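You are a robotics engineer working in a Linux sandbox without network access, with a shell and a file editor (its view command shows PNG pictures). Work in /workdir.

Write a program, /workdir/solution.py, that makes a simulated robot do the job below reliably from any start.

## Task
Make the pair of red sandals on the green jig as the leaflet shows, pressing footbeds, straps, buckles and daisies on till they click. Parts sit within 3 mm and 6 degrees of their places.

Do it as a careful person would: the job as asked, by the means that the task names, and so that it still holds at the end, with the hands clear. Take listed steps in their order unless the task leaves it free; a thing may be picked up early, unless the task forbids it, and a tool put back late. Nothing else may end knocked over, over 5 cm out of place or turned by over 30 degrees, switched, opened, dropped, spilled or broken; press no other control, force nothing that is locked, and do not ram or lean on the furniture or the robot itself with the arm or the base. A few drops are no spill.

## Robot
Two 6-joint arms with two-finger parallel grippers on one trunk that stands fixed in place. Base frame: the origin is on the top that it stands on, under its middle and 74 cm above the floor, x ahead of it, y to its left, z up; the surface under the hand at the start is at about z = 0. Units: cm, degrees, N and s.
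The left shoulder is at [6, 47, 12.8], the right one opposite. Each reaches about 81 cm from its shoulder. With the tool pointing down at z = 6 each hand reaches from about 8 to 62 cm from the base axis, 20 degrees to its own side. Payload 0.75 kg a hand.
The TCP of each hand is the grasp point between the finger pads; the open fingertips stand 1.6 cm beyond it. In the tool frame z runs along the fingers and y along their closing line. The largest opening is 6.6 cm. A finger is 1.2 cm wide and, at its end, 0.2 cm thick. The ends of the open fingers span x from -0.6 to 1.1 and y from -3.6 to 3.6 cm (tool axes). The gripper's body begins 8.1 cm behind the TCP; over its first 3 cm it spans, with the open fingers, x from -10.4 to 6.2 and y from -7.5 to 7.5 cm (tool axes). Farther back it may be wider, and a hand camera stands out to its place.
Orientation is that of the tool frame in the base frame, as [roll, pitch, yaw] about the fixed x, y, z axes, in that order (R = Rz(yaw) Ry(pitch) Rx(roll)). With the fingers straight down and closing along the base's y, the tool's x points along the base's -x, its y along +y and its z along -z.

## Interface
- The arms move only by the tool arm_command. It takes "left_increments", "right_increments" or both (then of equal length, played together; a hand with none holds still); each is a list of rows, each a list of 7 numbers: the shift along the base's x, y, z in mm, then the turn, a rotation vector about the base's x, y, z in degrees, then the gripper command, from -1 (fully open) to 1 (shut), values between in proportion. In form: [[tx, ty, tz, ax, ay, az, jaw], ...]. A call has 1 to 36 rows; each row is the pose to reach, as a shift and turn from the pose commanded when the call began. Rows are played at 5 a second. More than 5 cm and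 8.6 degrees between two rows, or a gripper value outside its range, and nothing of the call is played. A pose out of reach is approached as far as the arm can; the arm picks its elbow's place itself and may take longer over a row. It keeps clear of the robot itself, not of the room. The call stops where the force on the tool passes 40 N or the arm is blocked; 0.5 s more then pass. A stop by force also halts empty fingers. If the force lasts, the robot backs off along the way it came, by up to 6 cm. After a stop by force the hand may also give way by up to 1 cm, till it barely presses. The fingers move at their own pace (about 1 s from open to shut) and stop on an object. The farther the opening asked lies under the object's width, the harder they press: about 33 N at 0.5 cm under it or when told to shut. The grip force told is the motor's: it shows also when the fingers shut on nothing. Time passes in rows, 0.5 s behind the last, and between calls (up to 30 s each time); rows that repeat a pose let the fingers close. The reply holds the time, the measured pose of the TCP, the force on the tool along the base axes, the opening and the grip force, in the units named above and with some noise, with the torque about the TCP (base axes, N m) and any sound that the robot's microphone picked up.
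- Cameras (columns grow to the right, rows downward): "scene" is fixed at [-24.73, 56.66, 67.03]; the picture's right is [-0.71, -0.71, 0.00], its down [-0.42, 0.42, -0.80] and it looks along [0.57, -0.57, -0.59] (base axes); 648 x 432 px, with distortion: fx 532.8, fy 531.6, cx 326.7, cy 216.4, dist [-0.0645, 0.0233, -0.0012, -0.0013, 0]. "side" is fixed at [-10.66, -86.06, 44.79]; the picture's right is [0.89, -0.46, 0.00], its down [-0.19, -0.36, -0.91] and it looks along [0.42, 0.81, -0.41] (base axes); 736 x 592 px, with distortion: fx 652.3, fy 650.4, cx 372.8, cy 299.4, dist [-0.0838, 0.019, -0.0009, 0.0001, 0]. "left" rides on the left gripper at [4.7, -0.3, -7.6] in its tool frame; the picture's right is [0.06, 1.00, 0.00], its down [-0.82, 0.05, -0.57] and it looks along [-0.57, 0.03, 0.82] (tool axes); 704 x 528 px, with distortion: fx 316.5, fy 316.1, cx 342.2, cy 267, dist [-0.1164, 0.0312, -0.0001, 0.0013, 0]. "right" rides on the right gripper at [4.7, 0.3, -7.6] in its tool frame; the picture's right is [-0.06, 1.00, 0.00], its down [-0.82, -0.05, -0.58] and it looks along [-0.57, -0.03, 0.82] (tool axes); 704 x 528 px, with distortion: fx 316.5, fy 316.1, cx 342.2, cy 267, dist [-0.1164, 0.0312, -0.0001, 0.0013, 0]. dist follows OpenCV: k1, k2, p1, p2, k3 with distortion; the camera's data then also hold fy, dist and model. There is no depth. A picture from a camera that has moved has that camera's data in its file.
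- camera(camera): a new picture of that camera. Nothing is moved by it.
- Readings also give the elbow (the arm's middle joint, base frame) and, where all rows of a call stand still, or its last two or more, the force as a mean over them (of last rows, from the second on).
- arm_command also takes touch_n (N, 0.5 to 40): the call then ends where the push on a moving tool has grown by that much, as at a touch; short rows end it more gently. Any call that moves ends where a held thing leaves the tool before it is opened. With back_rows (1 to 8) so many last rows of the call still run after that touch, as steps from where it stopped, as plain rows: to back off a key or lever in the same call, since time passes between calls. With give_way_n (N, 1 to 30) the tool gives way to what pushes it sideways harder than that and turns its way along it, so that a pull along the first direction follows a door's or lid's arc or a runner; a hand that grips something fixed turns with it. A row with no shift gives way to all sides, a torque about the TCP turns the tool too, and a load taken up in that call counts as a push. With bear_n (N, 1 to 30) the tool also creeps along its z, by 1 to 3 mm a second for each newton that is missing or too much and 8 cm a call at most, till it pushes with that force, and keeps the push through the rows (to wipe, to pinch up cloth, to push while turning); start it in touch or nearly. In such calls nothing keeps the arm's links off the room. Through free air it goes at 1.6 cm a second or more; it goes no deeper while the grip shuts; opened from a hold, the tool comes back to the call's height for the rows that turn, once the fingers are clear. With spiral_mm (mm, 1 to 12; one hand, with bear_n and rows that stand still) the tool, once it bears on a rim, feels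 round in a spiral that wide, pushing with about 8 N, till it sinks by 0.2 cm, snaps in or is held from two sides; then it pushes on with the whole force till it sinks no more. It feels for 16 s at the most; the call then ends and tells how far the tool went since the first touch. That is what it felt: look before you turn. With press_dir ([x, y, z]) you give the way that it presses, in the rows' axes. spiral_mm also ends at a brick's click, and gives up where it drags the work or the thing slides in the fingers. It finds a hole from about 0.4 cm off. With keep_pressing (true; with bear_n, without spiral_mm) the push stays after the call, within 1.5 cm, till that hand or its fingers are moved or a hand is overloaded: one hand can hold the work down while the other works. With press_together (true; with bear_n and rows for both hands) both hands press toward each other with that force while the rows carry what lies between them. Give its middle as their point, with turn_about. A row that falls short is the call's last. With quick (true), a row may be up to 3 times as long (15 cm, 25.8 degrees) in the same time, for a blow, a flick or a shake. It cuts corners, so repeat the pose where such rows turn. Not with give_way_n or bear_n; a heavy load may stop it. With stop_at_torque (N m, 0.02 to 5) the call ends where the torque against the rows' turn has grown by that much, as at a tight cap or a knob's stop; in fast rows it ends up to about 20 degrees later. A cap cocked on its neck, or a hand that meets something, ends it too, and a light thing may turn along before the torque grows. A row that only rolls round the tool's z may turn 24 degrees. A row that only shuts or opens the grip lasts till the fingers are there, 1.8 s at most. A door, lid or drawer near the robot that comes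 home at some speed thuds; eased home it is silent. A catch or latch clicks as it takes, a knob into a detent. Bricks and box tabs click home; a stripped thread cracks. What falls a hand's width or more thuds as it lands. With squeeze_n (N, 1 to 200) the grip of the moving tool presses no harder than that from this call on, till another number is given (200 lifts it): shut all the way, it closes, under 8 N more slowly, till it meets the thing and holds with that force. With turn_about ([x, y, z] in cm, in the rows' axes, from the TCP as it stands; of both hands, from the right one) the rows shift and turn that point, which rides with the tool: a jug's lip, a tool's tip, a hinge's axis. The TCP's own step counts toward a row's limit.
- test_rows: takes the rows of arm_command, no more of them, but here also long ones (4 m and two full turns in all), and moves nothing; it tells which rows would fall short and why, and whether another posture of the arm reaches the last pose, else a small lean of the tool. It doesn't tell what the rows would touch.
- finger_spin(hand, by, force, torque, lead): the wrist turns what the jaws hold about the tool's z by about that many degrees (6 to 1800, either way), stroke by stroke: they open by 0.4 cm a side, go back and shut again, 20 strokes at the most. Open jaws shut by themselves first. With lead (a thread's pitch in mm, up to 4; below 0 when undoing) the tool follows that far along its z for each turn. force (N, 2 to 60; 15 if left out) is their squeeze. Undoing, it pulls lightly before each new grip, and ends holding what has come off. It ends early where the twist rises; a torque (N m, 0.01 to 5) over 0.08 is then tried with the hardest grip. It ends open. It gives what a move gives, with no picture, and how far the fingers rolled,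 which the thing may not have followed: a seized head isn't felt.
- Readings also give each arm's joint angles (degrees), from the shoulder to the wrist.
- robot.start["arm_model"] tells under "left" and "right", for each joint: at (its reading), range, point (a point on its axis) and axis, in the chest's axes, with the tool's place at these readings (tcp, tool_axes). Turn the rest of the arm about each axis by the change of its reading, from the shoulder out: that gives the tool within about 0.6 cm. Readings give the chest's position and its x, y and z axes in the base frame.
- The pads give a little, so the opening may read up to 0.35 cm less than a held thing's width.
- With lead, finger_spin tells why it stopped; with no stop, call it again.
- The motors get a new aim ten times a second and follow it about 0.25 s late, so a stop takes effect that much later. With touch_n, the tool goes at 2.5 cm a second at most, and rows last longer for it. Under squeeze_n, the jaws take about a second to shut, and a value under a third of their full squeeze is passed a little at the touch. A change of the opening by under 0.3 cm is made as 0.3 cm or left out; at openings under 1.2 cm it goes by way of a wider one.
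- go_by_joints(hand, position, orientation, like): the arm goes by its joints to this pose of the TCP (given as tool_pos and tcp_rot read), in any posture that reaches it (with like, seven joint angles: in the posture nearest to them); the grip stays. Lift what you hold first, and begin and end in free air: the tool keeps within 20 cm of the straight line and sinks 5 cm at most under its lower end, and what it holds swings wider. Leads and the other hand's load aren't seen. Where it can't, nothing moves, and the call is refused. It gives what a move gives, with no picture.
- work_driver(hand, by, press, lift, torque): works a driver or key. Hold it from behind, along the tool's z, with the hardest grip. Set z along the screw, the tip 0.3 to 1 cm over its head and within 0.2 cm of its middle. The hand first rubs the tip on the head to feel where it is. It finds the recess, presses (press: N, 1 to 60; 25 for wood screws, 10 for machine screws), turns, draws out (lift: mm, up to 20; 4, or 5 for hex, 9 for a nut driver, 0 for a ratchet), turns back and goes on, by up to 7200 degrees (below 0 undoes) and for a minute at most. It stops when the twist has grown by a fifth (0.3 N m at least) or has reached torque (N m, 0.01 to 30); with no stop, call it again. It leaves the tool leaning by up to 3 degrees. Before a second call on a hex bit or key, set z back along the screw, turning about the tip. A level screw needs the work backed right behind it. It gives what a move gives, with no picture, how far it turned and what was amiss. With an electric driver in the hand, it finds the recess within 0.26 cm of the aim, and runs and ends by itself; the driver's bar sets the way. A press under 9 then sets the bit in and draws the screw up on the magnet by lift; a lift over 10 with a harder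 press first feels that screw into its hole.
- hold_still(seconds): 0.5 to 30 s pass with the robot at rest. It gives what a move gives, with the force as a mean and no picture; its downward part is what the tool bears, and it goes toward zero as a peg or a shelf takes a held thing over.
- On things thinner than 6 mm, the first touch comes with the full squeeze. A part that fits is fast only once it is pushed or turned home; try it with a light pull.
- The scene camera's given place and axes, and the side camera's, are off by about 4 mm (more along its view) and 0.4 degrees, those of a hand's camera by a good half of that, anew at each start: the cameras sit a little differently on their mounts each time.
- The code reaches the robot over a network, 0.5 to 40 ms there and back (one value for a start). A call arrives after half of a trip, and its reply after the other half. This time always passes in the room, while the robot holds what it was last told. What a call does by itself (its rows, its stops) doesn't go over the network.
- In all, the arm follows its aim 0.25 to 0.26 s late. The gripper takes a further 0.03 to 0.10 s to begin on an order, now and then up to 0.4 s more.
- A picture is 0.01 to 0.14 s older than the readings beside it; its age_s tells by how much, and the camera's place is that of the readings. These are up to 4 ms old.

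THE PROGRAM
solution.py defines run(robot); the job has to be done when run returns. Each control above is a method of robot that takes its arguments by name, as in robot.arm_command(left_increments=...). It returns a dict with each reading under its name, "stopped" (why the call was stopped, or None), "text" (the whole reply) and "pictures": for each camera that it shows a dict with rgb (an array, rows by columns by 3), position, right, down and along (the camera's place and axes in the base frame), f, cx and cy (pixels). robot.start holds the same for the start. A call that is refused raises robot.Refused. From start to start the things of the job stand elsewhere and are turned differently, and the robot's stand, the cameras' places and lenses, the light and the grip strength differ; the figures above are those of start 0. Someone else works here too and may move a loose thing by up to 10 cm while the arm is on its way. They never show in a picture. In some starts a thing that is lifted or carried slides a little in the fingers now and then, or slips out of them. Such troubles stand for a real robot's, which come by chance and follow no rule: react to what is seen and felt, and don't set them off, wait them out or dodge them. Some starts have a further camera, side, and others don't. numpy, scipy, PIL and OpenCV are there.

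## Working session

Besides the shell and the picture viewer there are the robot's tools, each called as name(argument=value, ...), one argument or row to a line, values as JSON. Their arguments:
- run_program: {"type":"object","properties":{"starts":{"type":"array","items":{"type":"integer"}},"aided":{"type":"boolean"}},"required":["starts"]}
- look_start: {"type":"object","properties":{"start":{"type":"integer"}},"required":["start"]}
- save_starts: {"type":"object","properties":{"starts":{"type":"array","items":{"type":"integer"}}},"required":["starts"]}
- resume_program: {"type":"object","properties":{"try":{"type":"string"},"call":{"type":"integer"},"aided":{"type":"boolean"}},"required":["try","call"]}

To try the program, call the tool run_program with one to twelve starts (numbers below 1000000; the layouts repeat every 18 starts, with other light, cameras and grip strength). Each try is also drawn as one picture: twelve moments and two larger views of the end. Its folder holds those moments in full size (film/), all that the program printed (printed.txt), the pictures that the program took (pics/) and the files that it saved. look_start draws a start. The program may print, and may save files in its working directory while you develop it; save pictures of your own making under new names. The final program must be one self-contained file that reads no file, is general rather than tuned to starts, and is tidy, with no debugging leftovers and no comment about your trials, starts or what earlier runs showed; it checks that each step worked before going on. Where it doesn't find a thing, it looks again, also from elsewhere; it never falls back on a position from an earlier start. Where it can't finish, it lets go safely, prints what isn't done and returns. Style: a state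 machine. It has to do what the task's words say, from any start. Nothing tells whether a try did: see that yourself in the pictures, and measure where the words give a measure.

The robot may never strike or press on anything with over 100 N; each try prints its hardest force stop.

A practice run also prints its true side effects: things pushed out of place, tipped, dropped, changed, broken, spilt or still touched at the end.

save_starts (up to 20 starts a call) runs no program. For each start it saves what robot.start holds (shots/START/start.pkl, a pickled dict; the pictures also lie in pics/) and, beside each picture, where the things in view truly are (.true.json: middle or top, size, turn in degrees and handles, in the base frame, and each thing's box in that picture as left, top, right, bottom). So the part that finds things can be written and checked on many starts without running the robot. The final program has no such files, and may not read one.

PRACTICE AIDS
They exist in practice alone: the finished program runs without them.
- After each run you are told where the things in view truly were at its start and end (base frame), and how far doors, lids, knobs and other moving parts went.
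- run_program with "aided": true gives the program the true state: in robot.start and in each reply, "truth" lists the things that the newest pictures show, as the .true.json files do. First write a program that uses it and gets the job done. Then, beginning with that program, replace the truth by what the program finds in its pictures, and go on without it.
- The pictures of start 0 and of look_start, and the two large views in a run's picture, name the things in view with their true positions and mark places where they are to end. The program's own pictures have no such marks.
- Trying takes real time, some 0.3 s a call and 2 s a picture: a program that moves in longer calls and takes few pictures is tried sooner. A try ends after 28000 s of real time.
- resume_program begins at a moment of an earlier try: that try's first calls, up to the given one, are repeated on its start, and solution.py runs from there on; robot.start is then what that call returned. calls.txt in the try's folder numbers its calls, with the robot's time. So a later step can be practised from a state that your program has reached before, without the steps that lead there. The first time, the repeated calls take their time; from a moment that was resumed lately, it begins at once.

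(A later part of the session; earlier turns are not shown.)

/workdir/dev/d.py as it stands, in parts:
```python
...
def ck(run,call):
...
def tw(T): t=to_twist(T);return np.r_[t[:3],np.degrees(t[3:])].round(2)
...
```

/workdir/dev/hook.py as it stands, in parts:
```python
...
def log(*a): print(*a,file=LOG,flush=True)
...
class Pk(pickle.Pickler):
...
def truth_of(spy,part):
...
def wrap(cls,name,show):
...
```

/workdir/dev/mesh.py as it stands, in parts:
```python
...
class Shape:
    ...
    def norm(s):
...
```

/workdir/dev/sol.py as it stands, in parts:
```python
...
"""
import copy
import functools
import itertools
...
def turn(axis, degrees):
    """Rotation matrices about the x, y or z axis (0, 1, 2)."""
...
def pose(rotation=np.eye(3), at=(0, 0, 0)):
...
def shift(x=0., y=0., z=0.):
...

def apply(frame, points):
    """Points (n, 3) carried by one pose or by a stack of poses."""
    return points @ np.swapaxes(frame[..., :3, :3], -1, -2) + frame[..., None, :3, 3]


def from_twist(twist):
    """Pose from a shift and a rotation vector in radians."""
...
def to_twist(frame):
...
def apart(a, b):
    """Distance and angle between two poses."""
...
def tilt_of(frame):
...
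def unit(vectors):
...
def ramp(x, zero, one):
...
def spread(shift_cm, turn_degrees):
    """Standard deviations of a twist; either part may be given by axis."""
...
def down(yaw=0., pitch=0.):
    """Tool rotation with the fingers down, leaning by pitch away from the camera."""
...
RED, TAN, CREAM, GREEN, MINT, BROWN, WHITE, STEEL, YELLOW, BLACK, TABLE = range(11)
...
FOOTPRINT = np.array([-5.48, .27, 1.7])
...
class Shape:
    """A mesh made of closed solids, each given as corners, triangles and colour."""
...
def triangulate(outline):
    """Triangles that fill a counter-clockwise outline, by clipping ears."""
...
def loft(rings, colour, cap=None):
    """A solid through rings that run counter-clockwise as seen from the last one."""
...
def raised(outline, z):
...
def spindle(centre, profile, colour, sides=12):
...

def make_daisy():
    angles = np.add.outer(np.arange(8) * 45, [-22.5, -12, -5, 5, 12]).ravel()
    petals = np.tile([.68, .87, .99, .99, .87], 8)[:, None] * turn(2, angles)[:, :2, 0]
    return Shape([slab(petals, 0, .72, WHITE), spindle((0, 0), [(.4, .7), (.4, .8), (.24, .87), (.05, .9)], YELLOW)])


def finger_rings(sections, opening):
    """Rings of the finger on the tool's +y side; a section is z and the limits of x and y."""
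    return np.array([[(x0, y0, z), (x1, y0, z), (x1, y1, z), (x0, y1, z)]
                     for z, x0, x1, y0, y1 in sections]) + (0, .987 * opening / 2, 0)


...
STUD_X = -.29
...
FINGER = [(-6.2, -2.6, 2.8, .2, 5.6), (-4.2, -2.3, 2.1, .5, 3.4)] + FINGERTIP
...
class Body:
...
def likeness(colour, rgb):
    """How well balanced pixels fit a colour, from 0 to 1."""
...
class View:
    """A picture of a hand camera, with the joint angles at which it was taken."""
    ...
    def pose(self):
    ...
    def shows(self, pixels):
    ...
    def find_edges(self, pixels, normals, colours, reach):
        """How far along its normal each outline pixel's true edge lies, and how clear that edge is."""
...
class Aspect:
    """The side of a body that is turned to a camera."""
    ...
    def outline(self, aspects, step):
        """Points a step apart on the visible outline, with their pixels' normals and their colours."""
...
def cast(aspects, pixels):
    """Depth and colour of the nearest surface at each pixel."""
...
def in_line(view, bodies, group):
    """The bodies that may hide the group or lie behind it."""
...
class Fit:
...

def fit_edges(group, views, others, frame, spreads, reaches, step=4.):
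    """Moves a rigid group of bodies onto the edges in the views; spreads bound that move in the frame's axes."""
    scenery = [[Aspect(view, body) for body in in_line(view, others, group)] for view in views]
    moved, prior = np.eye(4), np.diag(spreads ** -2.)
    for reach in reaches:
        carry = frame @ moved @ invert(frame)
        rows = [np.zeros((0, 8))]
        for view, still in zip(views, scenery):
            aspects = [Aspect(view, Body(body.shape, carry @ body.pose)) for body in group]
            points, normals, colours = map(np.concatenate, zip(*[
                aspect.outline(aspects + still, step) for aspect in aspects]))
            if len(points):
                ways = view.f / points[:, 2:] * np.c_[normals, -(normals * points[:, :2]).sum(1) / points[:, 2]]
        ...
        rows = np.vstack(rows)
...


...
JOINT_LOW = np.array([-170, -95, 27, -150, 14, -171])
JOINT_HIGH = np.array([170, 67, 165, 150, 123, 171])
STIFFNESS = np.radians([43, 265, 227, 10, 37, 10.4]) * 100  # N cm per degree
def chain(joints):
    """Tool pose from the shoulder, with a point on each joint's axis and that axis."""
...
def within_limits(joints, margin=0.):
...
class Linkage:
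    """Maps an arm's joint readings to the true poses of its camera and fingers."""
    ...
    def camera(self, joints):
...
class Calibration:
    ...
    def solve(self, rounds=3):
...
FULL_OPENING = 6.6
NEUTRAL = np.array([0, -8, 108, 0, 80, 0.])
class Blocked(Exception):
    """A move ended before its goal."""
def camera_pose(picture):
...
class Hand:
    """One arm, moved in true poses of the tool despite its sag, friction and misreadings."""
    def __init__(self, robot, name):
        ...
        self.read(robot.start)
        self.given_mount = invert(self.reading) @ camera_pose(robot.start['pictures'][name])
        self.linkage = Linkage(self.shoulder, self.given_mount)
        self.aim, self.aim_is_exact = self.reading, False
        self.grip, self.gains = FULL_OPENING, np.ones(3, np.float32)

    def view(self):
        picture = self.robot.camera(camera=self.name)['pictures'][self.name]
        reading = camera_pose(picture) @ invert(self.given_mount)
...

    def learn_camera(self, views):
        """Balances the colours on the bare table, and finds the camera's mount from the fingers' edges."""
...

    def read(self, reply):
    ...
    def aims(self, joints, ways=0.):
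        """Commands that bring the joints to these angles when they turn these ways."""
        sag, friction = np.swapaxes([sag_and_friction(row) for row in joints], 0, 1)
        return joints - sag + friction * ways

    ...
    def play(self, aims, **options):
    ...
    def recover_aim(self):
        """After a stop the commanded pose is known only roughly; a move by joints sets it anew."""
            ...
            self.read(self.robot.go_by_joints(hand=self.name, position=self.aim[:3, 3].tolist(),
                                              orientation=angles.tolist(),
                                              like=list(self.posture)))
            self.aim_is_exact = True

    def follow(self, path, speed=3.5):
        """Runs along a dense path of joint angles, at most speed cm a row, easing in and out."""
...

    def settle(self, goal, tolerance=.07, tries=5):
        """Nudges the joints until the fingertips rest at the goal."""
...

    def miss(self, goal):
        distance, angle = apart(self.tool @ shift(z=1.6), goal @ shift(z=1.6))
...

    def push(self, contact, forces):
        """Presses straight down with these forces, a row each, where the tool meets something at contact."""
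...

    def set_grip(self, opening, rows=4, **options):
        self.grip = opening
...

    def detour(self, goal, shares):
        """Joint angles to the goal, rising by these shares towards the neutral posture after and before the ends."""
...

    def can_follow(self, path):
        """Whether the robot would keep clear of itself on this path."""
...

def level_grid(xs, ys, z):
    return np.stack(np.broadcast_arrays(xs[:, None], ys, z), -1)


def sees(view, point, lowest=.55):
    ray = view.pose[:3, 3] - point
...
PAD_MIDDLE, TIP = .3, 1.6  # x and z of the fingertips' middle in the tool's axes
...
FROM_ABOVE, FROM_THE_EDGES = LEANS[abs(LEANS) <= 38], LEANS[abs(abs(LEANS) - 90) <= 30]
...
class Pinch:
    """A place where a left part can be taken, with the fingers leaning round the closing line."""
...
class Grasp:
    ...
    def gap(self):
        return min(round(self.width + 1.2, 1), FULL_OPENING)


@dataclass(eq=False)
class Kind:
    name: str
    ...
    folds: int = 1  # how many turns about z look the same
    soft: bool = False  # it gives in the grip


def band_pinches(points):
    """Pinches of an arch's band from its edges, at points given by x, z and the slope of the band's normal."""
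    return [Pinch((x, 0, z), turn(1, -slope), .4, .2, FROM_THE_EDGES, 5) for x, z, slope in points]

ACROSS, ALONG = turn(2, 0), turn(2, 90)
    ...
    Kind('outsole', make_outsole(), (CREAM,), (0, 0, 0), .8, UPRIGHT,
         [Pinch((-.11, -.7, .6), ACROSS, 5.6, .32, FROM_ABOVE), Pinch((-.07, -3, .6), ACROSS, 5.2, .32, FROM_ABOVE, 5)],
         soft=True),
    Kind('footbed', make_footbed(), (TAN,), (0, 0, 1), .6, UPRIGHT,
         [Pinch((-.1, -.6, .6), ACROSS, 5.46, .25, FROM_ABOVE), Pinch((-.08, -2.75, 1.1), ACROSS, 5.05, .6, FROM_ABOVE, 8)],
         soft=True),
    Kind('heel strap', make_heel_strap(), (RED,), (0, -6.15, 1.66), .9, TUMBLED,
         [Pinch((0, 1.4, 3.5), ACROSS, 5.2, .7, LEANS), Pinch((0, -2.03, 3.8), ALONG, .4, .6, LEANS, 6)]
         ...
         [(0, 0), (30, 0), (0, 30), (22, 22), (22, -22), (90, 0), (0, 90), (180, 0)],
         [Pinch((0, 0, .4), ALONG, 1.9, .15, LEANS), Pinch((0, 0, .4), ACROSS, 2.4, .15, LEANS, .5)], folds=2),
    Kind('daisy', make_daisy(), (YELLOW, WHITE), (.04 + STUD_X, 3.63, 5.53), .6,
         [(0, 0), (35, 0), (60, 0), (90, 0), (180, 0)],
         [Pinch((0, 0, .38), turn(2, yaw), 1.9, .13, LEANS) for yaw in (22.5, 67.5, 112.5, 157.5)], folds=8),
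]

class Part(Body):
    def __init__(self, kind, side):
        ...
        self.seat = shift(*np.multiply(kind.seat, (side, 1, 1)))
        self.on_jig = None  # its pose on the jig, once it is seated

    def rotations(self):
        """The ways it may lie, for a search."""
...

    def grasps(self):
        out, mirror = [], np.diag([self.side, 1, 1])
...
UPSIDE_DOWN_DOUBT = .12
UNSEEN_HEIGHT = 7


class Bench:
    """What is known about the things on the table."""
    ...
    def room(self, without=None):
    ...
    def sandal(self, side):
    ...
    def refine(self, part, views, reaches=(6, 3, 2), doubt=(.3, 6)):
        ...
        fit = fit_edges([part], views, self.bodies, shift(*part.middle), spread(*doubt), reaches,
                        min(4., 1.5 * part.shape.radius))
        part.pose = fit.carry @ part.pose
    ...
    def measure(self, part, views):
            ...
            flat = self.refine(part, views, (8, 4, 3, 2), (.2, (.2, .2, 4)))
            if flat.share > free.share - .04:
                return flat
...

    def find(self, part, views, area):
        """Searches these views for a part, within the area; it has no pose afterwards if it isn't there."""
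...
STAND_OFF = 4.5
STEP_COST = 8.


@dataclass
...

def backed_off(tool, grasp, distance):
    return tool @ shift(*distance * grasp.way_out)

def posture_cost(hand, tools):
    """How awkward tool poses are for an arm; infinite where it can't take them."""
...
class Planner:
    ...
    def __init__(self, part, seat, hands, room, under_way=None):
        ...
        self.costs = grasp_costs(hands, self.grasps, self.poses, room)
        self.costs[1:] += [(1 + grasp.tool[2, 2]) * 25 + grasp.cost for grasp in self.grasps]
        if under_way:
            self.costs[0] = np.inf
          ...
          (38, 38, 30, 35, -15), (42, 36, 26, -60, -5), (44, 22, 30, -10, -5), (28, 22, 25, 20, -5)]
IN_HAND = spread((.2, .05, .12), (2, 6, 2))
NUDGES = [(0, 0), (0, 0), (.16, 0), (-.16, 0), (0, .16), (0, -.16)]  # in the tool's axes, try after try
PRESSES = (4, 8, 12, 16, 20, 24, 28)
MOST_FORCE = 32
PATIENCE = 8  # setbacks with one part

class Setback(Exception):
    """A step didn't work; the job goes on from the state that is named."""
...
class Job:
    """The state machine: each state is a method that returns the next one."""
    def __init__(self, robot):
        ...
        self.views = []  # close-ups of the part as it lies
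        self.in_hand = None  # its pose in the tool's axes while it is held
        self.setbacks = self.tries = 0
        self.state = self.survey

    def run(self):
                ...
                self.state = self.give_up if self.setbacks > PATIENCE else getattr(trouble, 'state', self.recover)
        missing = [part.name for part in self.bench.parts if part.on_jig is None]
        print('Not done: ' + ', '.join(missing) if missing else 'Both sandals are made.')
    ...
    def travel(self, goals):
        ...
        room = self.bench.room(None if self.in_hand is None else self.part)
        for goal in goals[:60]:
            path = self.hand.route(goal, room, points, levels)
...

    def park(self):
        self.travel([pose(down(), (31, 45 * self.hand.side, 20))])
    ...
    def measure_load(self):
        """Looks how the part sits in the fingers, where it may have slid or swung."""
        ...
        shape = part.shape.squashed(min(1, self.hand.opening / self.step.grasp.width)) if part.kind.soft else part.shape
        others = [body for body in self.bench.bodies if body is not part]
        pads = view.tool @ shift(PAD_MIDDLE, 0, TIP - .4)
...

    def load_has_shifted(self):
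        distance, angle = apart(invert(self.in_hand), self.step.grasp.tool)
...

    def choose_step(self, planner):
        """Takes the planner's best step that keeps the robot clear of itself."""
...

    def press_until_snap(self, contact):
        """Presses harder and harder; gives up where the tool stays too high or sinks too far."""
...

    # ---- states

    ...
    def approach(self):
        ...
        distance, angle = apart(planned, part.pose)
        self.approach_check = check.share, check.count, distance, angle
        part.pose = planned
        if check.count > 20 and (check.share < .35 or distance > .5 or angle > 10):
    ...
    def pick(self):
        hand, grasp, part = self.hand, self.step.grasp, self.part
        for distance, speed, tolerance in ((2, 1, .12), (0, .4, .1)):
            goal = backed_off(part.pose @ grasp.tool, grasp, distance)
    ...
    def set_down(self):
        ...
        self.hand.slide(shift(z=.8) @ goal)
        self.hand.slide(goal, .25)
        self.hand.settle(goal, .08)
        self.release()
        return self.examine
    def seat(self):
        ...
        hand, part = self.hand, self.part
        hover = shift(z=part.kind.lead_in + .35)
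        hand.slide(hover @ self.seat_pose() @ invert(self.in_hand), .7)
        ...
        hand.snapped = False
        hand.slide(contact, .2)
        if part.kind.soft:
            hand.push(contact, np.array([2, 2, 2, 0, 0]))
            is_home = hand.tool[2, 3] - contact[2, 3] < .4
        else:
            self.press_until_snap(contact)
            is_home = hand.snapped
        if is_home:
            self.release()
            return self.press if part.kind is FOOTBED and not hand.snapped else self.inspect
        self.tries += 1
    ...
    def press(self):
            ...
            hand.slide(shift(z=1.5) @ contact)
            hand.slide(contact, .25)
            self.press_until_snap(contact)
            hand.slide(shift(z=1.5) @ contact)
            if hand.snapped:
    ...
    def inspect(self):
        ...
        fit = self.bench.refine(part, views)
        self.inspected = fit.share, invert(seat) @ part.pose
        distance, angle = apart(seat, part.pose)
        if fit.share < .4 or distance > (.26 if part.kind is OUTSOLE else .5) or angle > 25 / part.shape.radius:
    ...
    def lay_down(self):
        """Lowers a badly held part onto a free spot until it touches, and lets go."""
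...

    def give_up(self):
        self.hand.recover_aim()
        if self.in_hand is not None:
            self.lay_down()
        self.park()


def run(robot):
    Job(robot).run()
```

```bash
cd /workdir && cp -r src src_v1 && cat > tmp/ed.py <<'EOF'
def sub(f,a,b):
    p=f'/workdir/src/{f}.py';s=open(p).read();assert s.count(a)==1,(f,s.count(a),a[:60]);open(p,'w').write(s.replace(a,b))
def cut(f,a,z,b):
    "replace from a up to (not including) z"
    p=f'/workdir/src/{f}.py';s=open(p).read();assert s.count(a)==1,(f,s.count(a),a[:60]);i=s.index(a);j=s.index(z,i+len(a)) if z else len(s)
    open(p,'w').write(s[:i]+b+s[j:])
EOF
cat > tmp/e1.py <<'EOF'
from ed import *
cut('b_shapes','def make_daisy','def finger_rings','''def make_daisy():
    rays = turn(2, np.arange(48) * 7.5 - 22.5)[:, :2, 0]
    radii = np.tile([.79, .885, 1.01, 1.02, 1.01, .885], 8)[:, None]
    rings = [raised((radii - inset) * rays, z) for inset, z in ((.13, 0), (0, .115), (0, .66), (.13, .76))]
    return Shape([loft(rings, WHITE, triangulate(radii * rays)),
                  spindle((0, 0), [(.4, .75), (.38, .86), (.25, .87), (.03, .9)], YELLOW, 16)])


''')
cut('c_vision','def fit_edges',None,'''def fit_edges(group, views, others, frame, spreads, reaches, step=4., bloom=.01):
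    """Moves a rigid group of bodies onto the edges in the views.

    Spreads bound that move in the frame's axes; the outline may look about bloom pixels too large or too small.
    """
    scenery = [[Aspect(view, body) for body in in_line(view, others, group)] for view in views]
    moved, prior = np.eye(4), np.diag(np.r_[spreads, bloom] ** -2.)
    for reach in reaches:
        carry = frame @ moved @ invert(frame)
        rows = [np.zeros((0, 9))]
        for view, still in zip(views, scenery):
            aspects = [Aspect(view, Body(body.shape, carry @ body.pose)) for body in group]
            points, normals, colours = map(np.concatenate, zip(*[
                aspect.outline(aspects + still, step) for aspect in aspects]))
            if len(points):
                ways = view.f / points[:, 2:] * np.c_[normals, -(normals * points[:, :2]).sum(1) / points[:, 2]]
                to_frame = invert(frame @ moved) @ view.pose
                ways = ways @ to_frame[:3, :3].T
                rows.append(np.c_[ways, np.cross(apply(to_frame, points), ways), np.ones(len(ways)),
                                  np.transpose(view.find_edges(view.pixels(points), normals, colours, reach))])
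        rows = np.vstack(rows)
        slopes, offsets, clear = rows[:, :7], rows[:, 7], rows[:, 8] * (rows[:, 8] > .12)
        change, so_far = np.zeros(7), np.r_[to_twist(moved), 0]
        for scale in np.maximum(reach / np.array([1.5, 3, 5, 5]), .5):
            weights = clear / (1 + ((offsets - slopes @ change) / scale) ** 2) / (2 * scale) ** 2
            information = (slopes.T * weights) @ slopes
            change = np.linalg.solve(information + prior, slopes.T @ (weights * offsets) - prior @ so_far)
        moved = moved @ from_twist(change[:6])
    on_edge = (clear > 0) * ramp(abs(offsets - slopes @ change), 2, 1)
    return Fit(frame @ moved @ invert(frame), information[:6, :6], on_edge.sum() / (len(rows) + 5), len(rows))


def filling(body, views, others):
    """How well the pictures show the body's colours where they should be seen, from 0 to 1."""
    alike, colours = [np.zeros(0)], [np.zeros(0, int)]
    for view in views:
        aspect = Aspect(view, body)
        pixels = level_grid(*np.linspace(aspect.low, aspect.high, 24).T, 0)[..., :2]
        rgb, pixels = view.colours(pixels)[view.shows(pixels)], pixels[view.shows(pixels)]
        depths, own = cast([aspect], pixels)
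        seen = depths < cast([Aspect(view, other) for other in in_line(view, others, [body])], pixels)[0]
        for colour in np.unique(own[seen]):
            alike.append(likeness(colour, rgb[seen & (own == colour)]))
            colours.append(np.full(len(alike[-1]), colour))
    alike, colours = np.concatenate(alike), np.concatenate(colours)
    return min([alike[colours == colour].mean() for colour in np.unique(colours)
                if (colours == colour).mean() > .08], default=0)
''')
# hand
sub('f_hand',"""        self.grip, self.gains = FULL_OPENING, np.ones(3, np.float32)
""","""        self.lag = np.zeros(6)  # what the joints were last found to fall short by, near this posture
        self.grip, self.gains = FULL_OPENING, np.ones(3, np.float32)
""")
cut('f_hand','        picture = self.robot.camera(','    def learn_camera',"""        return View(self.robot.camera(camera=self.name)['pictures'][self.name], self.linkage, self.joints, self.gains)

""")
sub('f_hand',"""        self.given_mount = invert(self.reading) @ camera_pose(robot.start['pictures'][name])
        self.linkage = Linkage(self.shoulder, self.given_mount)
""","""        self.linkage = Linkage(self.shoulder, invert(self.reading) @ camera_pose(robot.start['pictures'][name]))
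""")
sub('f_hand',"return joints - sag + friction * ways","return joints - sag + self.lag + friction * ways")
cut('f_hand','    def settle','    def miss','''    def settle(self, goal, tolerance=.06, tries=5):
        """Nudges the joints, in free air, until the fingertips rest at the goal."""
        wanted = self.linkage.joints(goal)
        for _ in range(tries):
            if self.miss(goal) < tolerance:
                break
            nudge = self.aims([wanted], np.clip((wanted - self.joints) / .04, -1, 1))
            self.play(np.vstack([nudge, nudge, self.aims([wanted])]))
            self.lag = np.clip(self.lag + .6 * (wanted - self.joints), -.5, .5)

''')
cut('f_hand','    def push','    def set_grip','''    def push(self, over, forces):
        """Presses straight down from its present height, over that pose, with these forces, a row each."""
        joints = self.linkage.joints(shift(z=self.tool[2, 3] - over[2, 3]) @ over)
        tool, points, axes = chain(joints)
        give = np.cross(axes, tool[:3, 3] + TIP * tool[:3, 2] - points)[:, 2] / -STIFFNESS
        ways = np.sign(give) * ramp(abs(give), 0, .01)
        self.play(self.aims([joints], np.outer(np.sign(forces), ways)) + np.outer(forces, give))

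''')
cut('f_hand','    def detour','    def can_follow','''    def detour(self, goal, shares, swerve=0.):
        """Joint angles to the goal, rising by these shares towards the neutral posture after and before the ends."""
        ends = np.array([self.joints, self.linkage.joints(goal)])
        neutral = np.where([True, False, False, False, False, True], ends, NEUTRAL) + swerve
        vias = np.clip(ends + np.c_[list(shares)] * (neutral - ends), JOINT_LOW - 3, JOINT_HIGH + 3)
        return np.vstack([np.linspace(a, b, 1 + int(abs(b - a).max() / 1.5), endpoint=False)
                          for a, b in itertools.pairwise([ends[0], *vias, ends[1]])] + [ends[1]])

    def route(self, goal, room, points, levels, tight):
        """A path of joint angles to the goal that keeps these points of the tool clear, or None.

        Where it is tight, the path may swerve any way and pass closer to things.
        """
        if not within_limits(self.linkage.joints(goal), -3) or not room.roominess(goal[None], points, levels)[0]:
            return None
        ways = [(shares, 0.) for shares in sorted(itertools.product((0, .25, .55, 1), repeat=2), key=sum)]
        if tight:
            dice = np.random.default_rng(0)
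            ways = [(dice.uniform(.1, 1, 2), dice.normal(0, (30, 20, 20, 25, 20, 50), (2, 6))) for _ in range(120)]
        refusals = 0
        for shares, swerve in ways:
            path = self.detour(goal, shares, swerve)
            poses = self.linkage.tool(path)
            travelled = np.r_[0, np.cumsum(apart(poses[:-1], poses[1:])[0])]
            from_ends = np.minimum(travelled, travelled[-1] - travelled)
            roominess = room.roominess(poses, points, levels, np.minimum(.3 * from_ends, 2.5))
            needed = np.digitize(from_ends, (2, 6) if tight else (1, 3, 6))
            if (roominess >= needed)[travelled > 1].all() and min(shares) >= refusals / (8 if tight else 2):
                if self.can_follow(path[::-4][::-1]):
                    return path
                refusals += 1
        return None

''')
sub('f_hand',"""                                              orientation=angles.tolist(),
                                              like=list(self.posture)))""","""                                              orientation=angles.tolist(), like=list(self.posture)))""")
cut('g_search','def level_grid','def sees','')
sub('a_geometry','def apply(','''def level_grid(xs, ys, z):
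    return np.stack(np.broadcast_arrays(xs[:, None], ys, z), -1)


def apply(''')
# parts
sub('h_parts',"""    soft: bool = False  # it gives in the grip
""","""    soft: bool = False  # it gives in the grip
    small: bool = False  # one picture doesn't tell its distance, so the camera should look straight down on it
""")
sub('h_parts',"FROM_THE_EDGES, 5)","FROM_THE_EDGES, 14)")
sub('h_parts',"LEANS, .5)], folds=2),","LEANS, .5)],\n         folds=2, small=True),")
sub('h_parts',"112.5, 157.5)], folds=8),","112.5, 157.5)],\n         folds=8, small=True),")
sub('h_parts',"""         [Pinch((-.11, -.7, .6), ACROSS, 5.6, .32, FROM_ABOVE), Pinch((-.07, -3, .6), ACROSS, 5.2, .32, FROM_ABOVE, 5)],
         soft=True),""","""         [Pinch((-.11, -.7, .6), ACROSS, 5.6, .32, FROM_ABOVE),
          Pinch((-.07, -3, .6), ACROSS, 5.2, .32, FROM_ABOVE, 5)], soft=True),""")
sub('h_parts',"""         [Pinch((-.1, -.6, .6), ACROSS, 5.46, .25, FROM_ABOVE), Pinch((-.08, -2.75, 1.1), ACROSS, 5.05, .6, FROM_ABOVE, 8)],
         soft=True),""","""         [Pinch((-.1, -.6, .6), ACROSS, 5.46, .25, FROM_ABOVE),
          Pinch((-.08, -2.75, 1.1), ACROSS, 5.05, .6, FROM_ABOVE, 8)], soft=True),""")
sub('h_parts',"""        self.on_jig = None  # its pose on the jig, once it is seated
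""","""        self.on_jig = None  # its pose on the jig, once it is seated
        self.failed_grasps = []
""")
cut('h_parts','    def grasps',None,'''    def clearance(self, grasp):
        """How far the open fingers stay from the part on their way in."""
        dots = apply(invert(np.array([grasp.backed_off(grasp.tool, way) for way in (0, .6, 1.2, 1.8, 2.4)])),
                     self.shape.dots(.2)[0])
        x, y, z = dots[..., 0], abs(dots[..., 1]) - grasp.gap / 2, dots[..., 2]
        depths, *limits = np.transpose(FINGER)
        x0, x1, y0, y1 = [np.interp(z, depths, limit) for limit in limits]
        return np.max([x0 - x, x - x1, y0 - y, y - y1, z - TIP], 0).min()

    def grasps(self):
        """The ways to take it; tight ones and those like a failed one cost more."""
        out, mirror = [], np.diag([self.side, 1, 1])
        for pinch, flip in itertools.product(self.kind.pinches, (-90, 90)):
            for lean in pinch.leans:
                depth = pinch.depth - .25 * abs(np.sin(np.radians(2 * lean))) * (pinch.depth < .35)
                tool = (pose(mirror @ pinch.across @ mirror @ down(flip, lean), mirror @ pinch.point)
                        @ shift(-PAD_MIDDLE, 0, depth - TIP))
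                grasp = Grasp(tool, unit(pinch.funnel * tool[2, :3] - (0, 0, 1)), pinch.width, pinch.cost)
                for failed in self.failed_grasps:
                    distance, angle = apart(tool @ shift(z=TIP), failed.tool @ shift(z=TIP))
                    grasp.cost += 4 * (distance < 1) * ramp(angle, 30, 0)
                clearance = self.clearance(grasp) if pinch.width < 1 else 1
                grasp.cost += 10 * ramp(clearance, .5, .25)
                if clearance > .25:
                    out.append(grasp)
        return out
''')
sub('h_parts',"""        return min(round(self.width + 1.2, 1), FULL_OPENING)
""","""        return min(round(self.width + 1.2, 1), FULL_OPENING)

    def backed_off(self, tool, distance):
        return tool @ shift(*distance * self.way_out)
""")
cut('j_plan','def backed_off','def posture_cost','')
import re
for f in('j_plan','k_job'):
    p=f'/workdir/src/{f}.py';s=open(p).read()
    s=re.sub(r'backed_off\(([^,]+), ((?:self\.step\.)?grasp), ',r'\2.backed_off(\1, ',s);open(p,'w').write(s)
sub('j_plan',"""        self.costs[1:] += [(1 + grasp.tool[2, 2]) * 25 + grasp.cost for grasp in self.grasps]
""","""        downward = 80 * SIGHT if part.kind.small else np.array([0, 0, 25])
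        self.costs[1:] += [np.linalg.norm(downward) + grasp.tool[2, :3] @ downward + grasp.cost
                           for grasp in self.grasps]
""")
sub('j_plan',"STEP_COST = 8.\n","STEP_COST = 8.\nSIGHT = unit(np.array([-4.4, 0, 9]))  # from the camera to the fingertips, in the tool's axes\n")
# bench
sub('i_bench',"min(4., 1.5 * part.shape.radius))","min(4., 1.5 * part.shape.radius), .5)")
sub('i_bench',"free.share - .04","free.share - .12")
sub('i_bench',"""    def find(self, part""",'''    def find_in_hand(self, part, shape, view):
        """Fits a held part, which may have slid down or swung between the pads; None if it isn't seen."""
        others = [body for body in self.bodies if body is not part]
        pads = view.tool @ shift(PAD_MIDDLE, 0, TIP - .4)
        level = unit(np.cross(pads[:3, 1], (0, 0, 1)))
        frame = pose(np.c_[level, pads[:3, 1], np.cross(level, pads[:3, 1])], pads[:3, 3])

        def fit(swing, slide, spreads):
            guess = frame @ pose(turn(1, swing), (0, 0, -slide)) @ invert(frame) @ part.pose
            result = fit_edges([Body(shape, guess)], [view], others, frame, spreads, (14, 9, 5, 3, 2),
                               min(4., 2 * shape.radius), .7)
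            return result.share, result.carry @ guess

        share, seen = fit(0, 0, IN_HAND)
        if share < .68:
            best = max((fit(swing, slide, 2 * IN_HAND) for swing in (0, -12, 12, -25, 25, -40, 40, -55, 55)
                        for slide in (0, .5)), key=lambda trial: trial[0])
            if best[0] > max(.6, share + .12):
                share, seen = best
        return seen if share > .3 else None

    def find(self, part''')
sub('i_bench',"UNSEEN_HEIGHT = 7\n","UNSEEN_HEIGHT = 7\nIN_HAND = spread((.1, .15, .3), (2, 5, 2))  # how far a part may shift in the grip: level, between the pads, down\n")
# job
cut('k_job','IN_HAND = ','MOST_FORCE',"""# Where a part is tried that doesn't go on, in the tool's axes.
NUDGES = [(0, 0), (0, 0), (.18, 0), (-.18, 0), (.09, .16), (-.09, -.16), (-.09, .16), (.09, -.16)]
PRESSES = (4, 7, 10, 13, 16, 19, 22, 25)
""")
sub('k_job',"PATIENCE = 8 ","PATIENCE = 12 ")
cut('k_job',"        self.in_hand = None  # its pose","        missing = ",'''        self.last_place = None  # where it was last known to be
        self.in_hand = None  # its pose in the tool's axes while it is held
        self.as_taken = None  # the same when it was taken, or when it had last shifted
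        self.setbacks = self.tries = 0
        self.state = self.survey

    def run(self):
        while self.state:
            try:
                self.state = self.state()
            except Exception as trouble:  # whatever it is, the hands must end safe
                print(f'{self.part.name if self.part else "survey"}: {trouble}')
                self.setbacks += 1
                self.state = self.give_up if self.setbacks > PATIENCE else getattr(trouble, 'state', self.recover)
''')
cut('k_job',"        for goal in goals[:60]:","    def park",'''        self.hand.lag = np.zeros(6)
        for goal, tight in [(goal, False) for goal in goals[:60]] + [(goal, True) for goal in goals[:60:6]]:
            path = self.hand.route(goal, room, points, levels, tight)
            if path is not None:
                return self.hand.follow(path)
        raise Blocked('no free way')

''')
cut('k_job',"        others = [body for body in self.bench.bodies if body is not part]","    def load_has_shifted",'''        part.pose = view.tool @ self.as_taken
        seen = self.bench.find_in_hand(part, shape, view)
        if seen is None:
            raise Setback('it is not seen in the fingers', self.recover)
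        part.pose, self.in_hand = seen, invert(view.tool) @ seen
        distance, angle = apart(invert(self.in_hand), invert(self.as_taken))
        if distance > .3 or angle > 6:
            self.as_taken = self.in_hand
        return view

''')
cut('k_job',"    def press_until_snap","    # ---- states",'''    def press_until_snap(self, contact, too_high):
        """Presses harder and harder; gives up where the tool stays too high or sinks too far."""
        hand = self.hand
        for force in PRESSES:
            hand.push(contact, [force] * 3)
            height = hand.tool[2, 3] - contact[2, 3]
            if hand.snapped or hand.force[2] > MOST_FORCE or height < -.7 or (height > too_high and force > 12):
                break
        hand.push(contact, [force / 2, 0, 0, 0])

''')
sub('k_job',"        self.approach_check = check.share, check.count, distance, angle\n","")
sub('k_job',"        self.inspected = fit.share, invert(seat) @ part.pose\n","")
cut('k_job',"        for distance, speed, tolerance in","        self.tries = 0\n        return self.carry",'''        part.failed_grasps.append(grasp)
        goal = part.pose @ grasp.tool
        hand.slide(grasp.backed_off(goal, 2))
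        hand.settle(grasp.backed_off(goal, 2), .08)
        hand.slide(goal, .4)
        if hand.miss(goal) > .45:
            hand.slide(grasp.backed_off(goal, STAND_OFF), .7)
            raise Setback('the fingers do not get round it', self.examine)
        hand.settle(goal, .12, 1)
        self.in_hand = self.as_taken = invert(hand.tool) @ part.pose
        hand.set_grip(0, 7, squeeze_n=10 if part.kind.soft else 200)
        hand.slide(shift(z=STAND_OFF) @ hand.tool, .8)
        self.measure_load()
        part.failed_grasps.pop()
''')
sub('k_job',"""        self.hand.slide(goal, .25)
        self.hand.settle(goal, .08)
""","""        self.hand.settle(shift(z=.8) @ goal, .1)
        self.hand.slide(shift(z=-.05) @ goal, .25)
""")
sub('k_job',"lead_in + .35","lead_in + .45")
cut('k_job',"        hand.slide(contact, .2)\n","        if is_home:",'''        if part.kind.soft:
            hand.slide(contact, .2)
            hand.push(contact, [2, 2, 2, 0, 0])
            is_home = hand.tool[2, 3] - contact[2, 3] < .4
        else:
            hand.slide(shift(z=.2) @ contact, .2)
            self.press_until_snap(contact, .6 * part.kind.lead_in)
            is_home = hand.snapped
''')
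sub('k_job',"""            hand.slide(contact, .25)
            self.press_until_snap(contact)
""","""            hand.slide(shift(z=.2) @ contact, .25)
            self.press_until_snap(contact, 1.2)
""")
cut('k_job',"    def give_up","def run(robot)",'''    def give_up(self):
        """Lets go safely and gets clear; each step is tried whatever became of the one before."""
        with contextlib.suppress(Exception):
            self.hand.recover_aim()
            if self.in_hand is not None:
                self.lay_down()
        with contextlib.suppress(Exception):
            self.hand.set_grip(FULL_OPENING)
            self.hand.slide(shift(z=STAND_OFF) @ self.hand.tool)
        self.in_hand = None
        with contextlib.suppress(Exception):
            self.park()


''')
sub('a_geometry','import copy\n','import contextlib\nimport copy\n')
sub('h_parts',"(.04 + STUD_X, 3.63, 5.53), .6,","(.04 + STUD_X, 3.63, 5.53), .5,")
EOF
cd tmp && python e1.py && cd .. && grep -n "backed_off" src/*.py | cut -c1-150; awk 'length>120{print FILENAME": "FNR}' src/*.py
```

```text
src/h_parts.py:31:    def backed_off(self, tool, distance):
src/h_parts.py:102:        dots = apply(invert(np.array([grasp.backed_off(grasp.tool, way) for way in (0, .6, 1.2, 1.8, 2.4)])),
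src/j_plan.py:34:            tools[which], grasp.backed_off(tools[which], STAND_OFF), shift(z=STAND_OFF) @ tools[which])], 0)
src/j_plan.py:42:                grasp.backed_off(tools[which[free]], distance), *gripper_points(grasp.gap)))
src/k_job.py:147:        path = self.hand.detour(grasp.backed_off(tool, STAND_OFF), (1, 1))[::-6][::-1]
src/k_job.py:156:        self.hand.slide(self.step.grasp.backed_off(self.hand.tool, STAND_OFF), .7)
src/k_job.py:224:        self.travel([grasp.backed_off(part.pose @ grasp.tool, STAND_OFF)])
src/k_job.py:238:        hand.slide(grasp.backed_off(goal, 2))
src/k_job.py:239:        hand.settle(grasp.backed_off(goal, 2), .08)
src/k_job.py:242:            hand.slide(grasp.backed_off(goal, STAND_OFF), .7)
```

```bash
cd /workdir && cat > dev/patch1.py <<'EOF'
def fe(*a,f=fit_edges,**k):
    r=f(*a,**k);JOB.fits=(getattr(JOB,'fits',[])+[r])[-20:];JOB.nfit=getattr(JOB,'nfit',0)+1;return r
fit_edges=fe
def fih(b,part,shape,view,f=Bench.find_in_hand):
    n=getattr(JOB,'nfit',0);r=f(b,part,shape,view);n=JOB.nfit-n;JOB.last_view=view
    JOB.load=f"{JOB.fits[-n].share:.2f}"+(f"/{max(x.share for x in JOB.fits[-n:]):.2f}" if n>1 else '')
    if r is None: log('   not in hand',JOB.load)
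    return r
Bench.find_in_hand=fih
def rf(b,part,views,*a,f=Bench.refine,**k):
    p=part.pose;r=f(b,part,views,*a,**k);JOB.refined=(getattr(JOB,'refined',[])+[(r.share,r.count,tw(invert(p)@part.pose))])[-4:];return r
Bench.refine=rf
wrap(Job,'measure_load',lambda s,r:f"{s.load} {tw(s.in_hand@s.step.grasp.tool)} o{s.hand.opening}")
def lk(s,r):
    s.recent=(getattr(s,'recent',[])+[r])[-3:]
    known=s.__dict__.setdefault('known',{})
    for t in s.spy.seen:
        c=t.get('centre') or t.get('top')
        if c is None: continue
        old=known.setdefault(t['name'],[])
        if not old or min(np.linalg.norm(np.subtract(o,c)) for o in old)>.45:
            if old and not(s.part and s.part.kind.name.split()[0] in t['name']) and (len(old)>1 or t['name'] not in('buckle','daisy button','heel strap')): log('   MOVED',s.spy.n,t['name'],old[-1],c)
            old.append(c)
wrap(Job,'look',lk)
wrap(Job,'examine',lambda s,r:r and f"{fit_edges([s.part],s.views,s.bench.bodies,s.part.pose,spread(.01,.01),(2,),bloom=.5).share:.2f} f{filling(s.part,s.views,s.bench.bodies):.2f} "+truth_of(s.spy,s.part))
wrap(Job,'inspect',lambda s,r:f"{s.refined[-1][0]:.2f} {s.refined[-1][2]} sandal {tw(shift(*-FOOTPRINT*(s.part.side,1,1))@s.bench.sandal(s.part.side)[0].on_jig)[[0,1,5]]} "+truth_of(s.spy,s.part))
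wrap(Job,'choose_step',lambda s,r,p:r and f"{s.step.hand.name} w{s.step.grasp.width} tilt {180-tilt_of(s.part.pose@s.step.grasp.tool):.0f}>{180-tilt_of(s.step.goal@s.step.grasp.tool):.0f} {s.step.seats or s.step.goal[:3,3]}")
def push(h,contact,forces,f=Hand.push):
    if forces[0]==PRESSES[0] and forces[-1]>0 or len(forces)==5: h.trace=[(h.tool-contact)[:3,3].round(2)]
    f(h,contact,forces)
    if forces[-1]>0: h.trace.append(f"{forces[-1]:.0f}:{h.force[2]:.0f}/{(h.tool-contact)[2,3]:.2f}")
    else: log('   push',*h.trace,(h.tool-contact)[:3,3].round(2),'SNAP' if h.snapped else '-')
Hand.push=push
def sweep(s,hand,take,f=Job.sweep):
    def t():
        v=take();s.__dict__.setdefault('truths',{}).update({(x['name'],str(x.get('centre'))):x for x in s.spy.seen});return v
    r=f(s,hand,t)
    if s.part is None: s.__dict__.setdefault('sweeps',{})[hand.name]=r
    return r
Job.sweep=sweep
def sv(s,r):
    Pk(open('cksurvey.pkl','wb')).dump(s);del s.sweeps
    return 'missing '+str([p.name for p in s.bench.parts if p.pose is None])
wrap(Job,'survey',sv)
EOF
cat > dev/sum.py <<'EOF'
import re,sys,glob
for d in sorted(glob.glob(f'/workdir/runs/{sys.argv[1]}*/')):
    L=open(d+'log.txt').read().split('\n');print('==',d.split('/')[-2],[l for l in L if l.startswith('end')]);part=None;last=None;tries={}
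    for l in L:
        m=re.match(r'\[\d+\] examine (.*)',l)
        if m: part=m[1]
        if l.startswith('   push') and 'outsole' not in part and 'footbed' not in part: tries[part]=tries.get(part,0)+1
        if re.match(r'!!|\s+(>>|MOVED|not in hand|survey missing \[.+\])|Traceback',l):
            k=re.sub(r'\d+','',l)
            if k!=last: print('  ',l.strip()[:150])
            last=k
    t={k:v for k,v in tries.items() if v>1}
    if t: print('   tries',t)
EOF
python go.py patch=/workdir/dev/patch1.py && cd dev && cat > t1.py <<'EOF'
from d import *
import os
for k in KINDS:
    p=Part(k,1);t=time.time();G=p.grasps();print(k.name,len(G),round(time.time()-t,2))
f=sorted(glob.glob('/workdir/runs/019_start190/ckfail*.pkl'));print([os.path.basename(x) for x in f])
j=ck('019_start190','fail'+os.path.basename(f[-1])[6:-4]);h=j.hand;h.lag=np.zeros(6)
print(h.tool[:3,3],h.joints,j.in_hand is None)
Hand.can_follow=lambda s,p:True
def fo(s,p): print('path',len(p),s.linkage.tool(p[::len(p)//8])[:,:3,3].round(0).tolist())
Hand.follow=fo
t=time.time();j.park();print(time.time()-t)
EOF
python t1.py
```

```text
dry run ok: go_by_joints
outsole 44 0.0
footbed 44 0.0
heel strap 235 0.46
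instep strap 233 0.19
toe strap 233 0.1
buckle 192 0.01
daisy 384 0.03
['ckfail807.pkl']
[14.26  0.25  6.35] [-82.21  27.01  85.48   6.62  67.67 -81.5 ] False
path 74 [[14.0, 0.0, 6.0], [18.0, 6.0, 12.0], [20.0, 12.0, 17.0], [25.0, 17.0, 20.0], [30.0, 22.0, 22.0], [34.0, 28.0, 24.0], [37.0, 35.0, 27.0], [37.0, 41.0, 27.0], [32.0, 45.0, 20.0]]
0.28181910514831543
```

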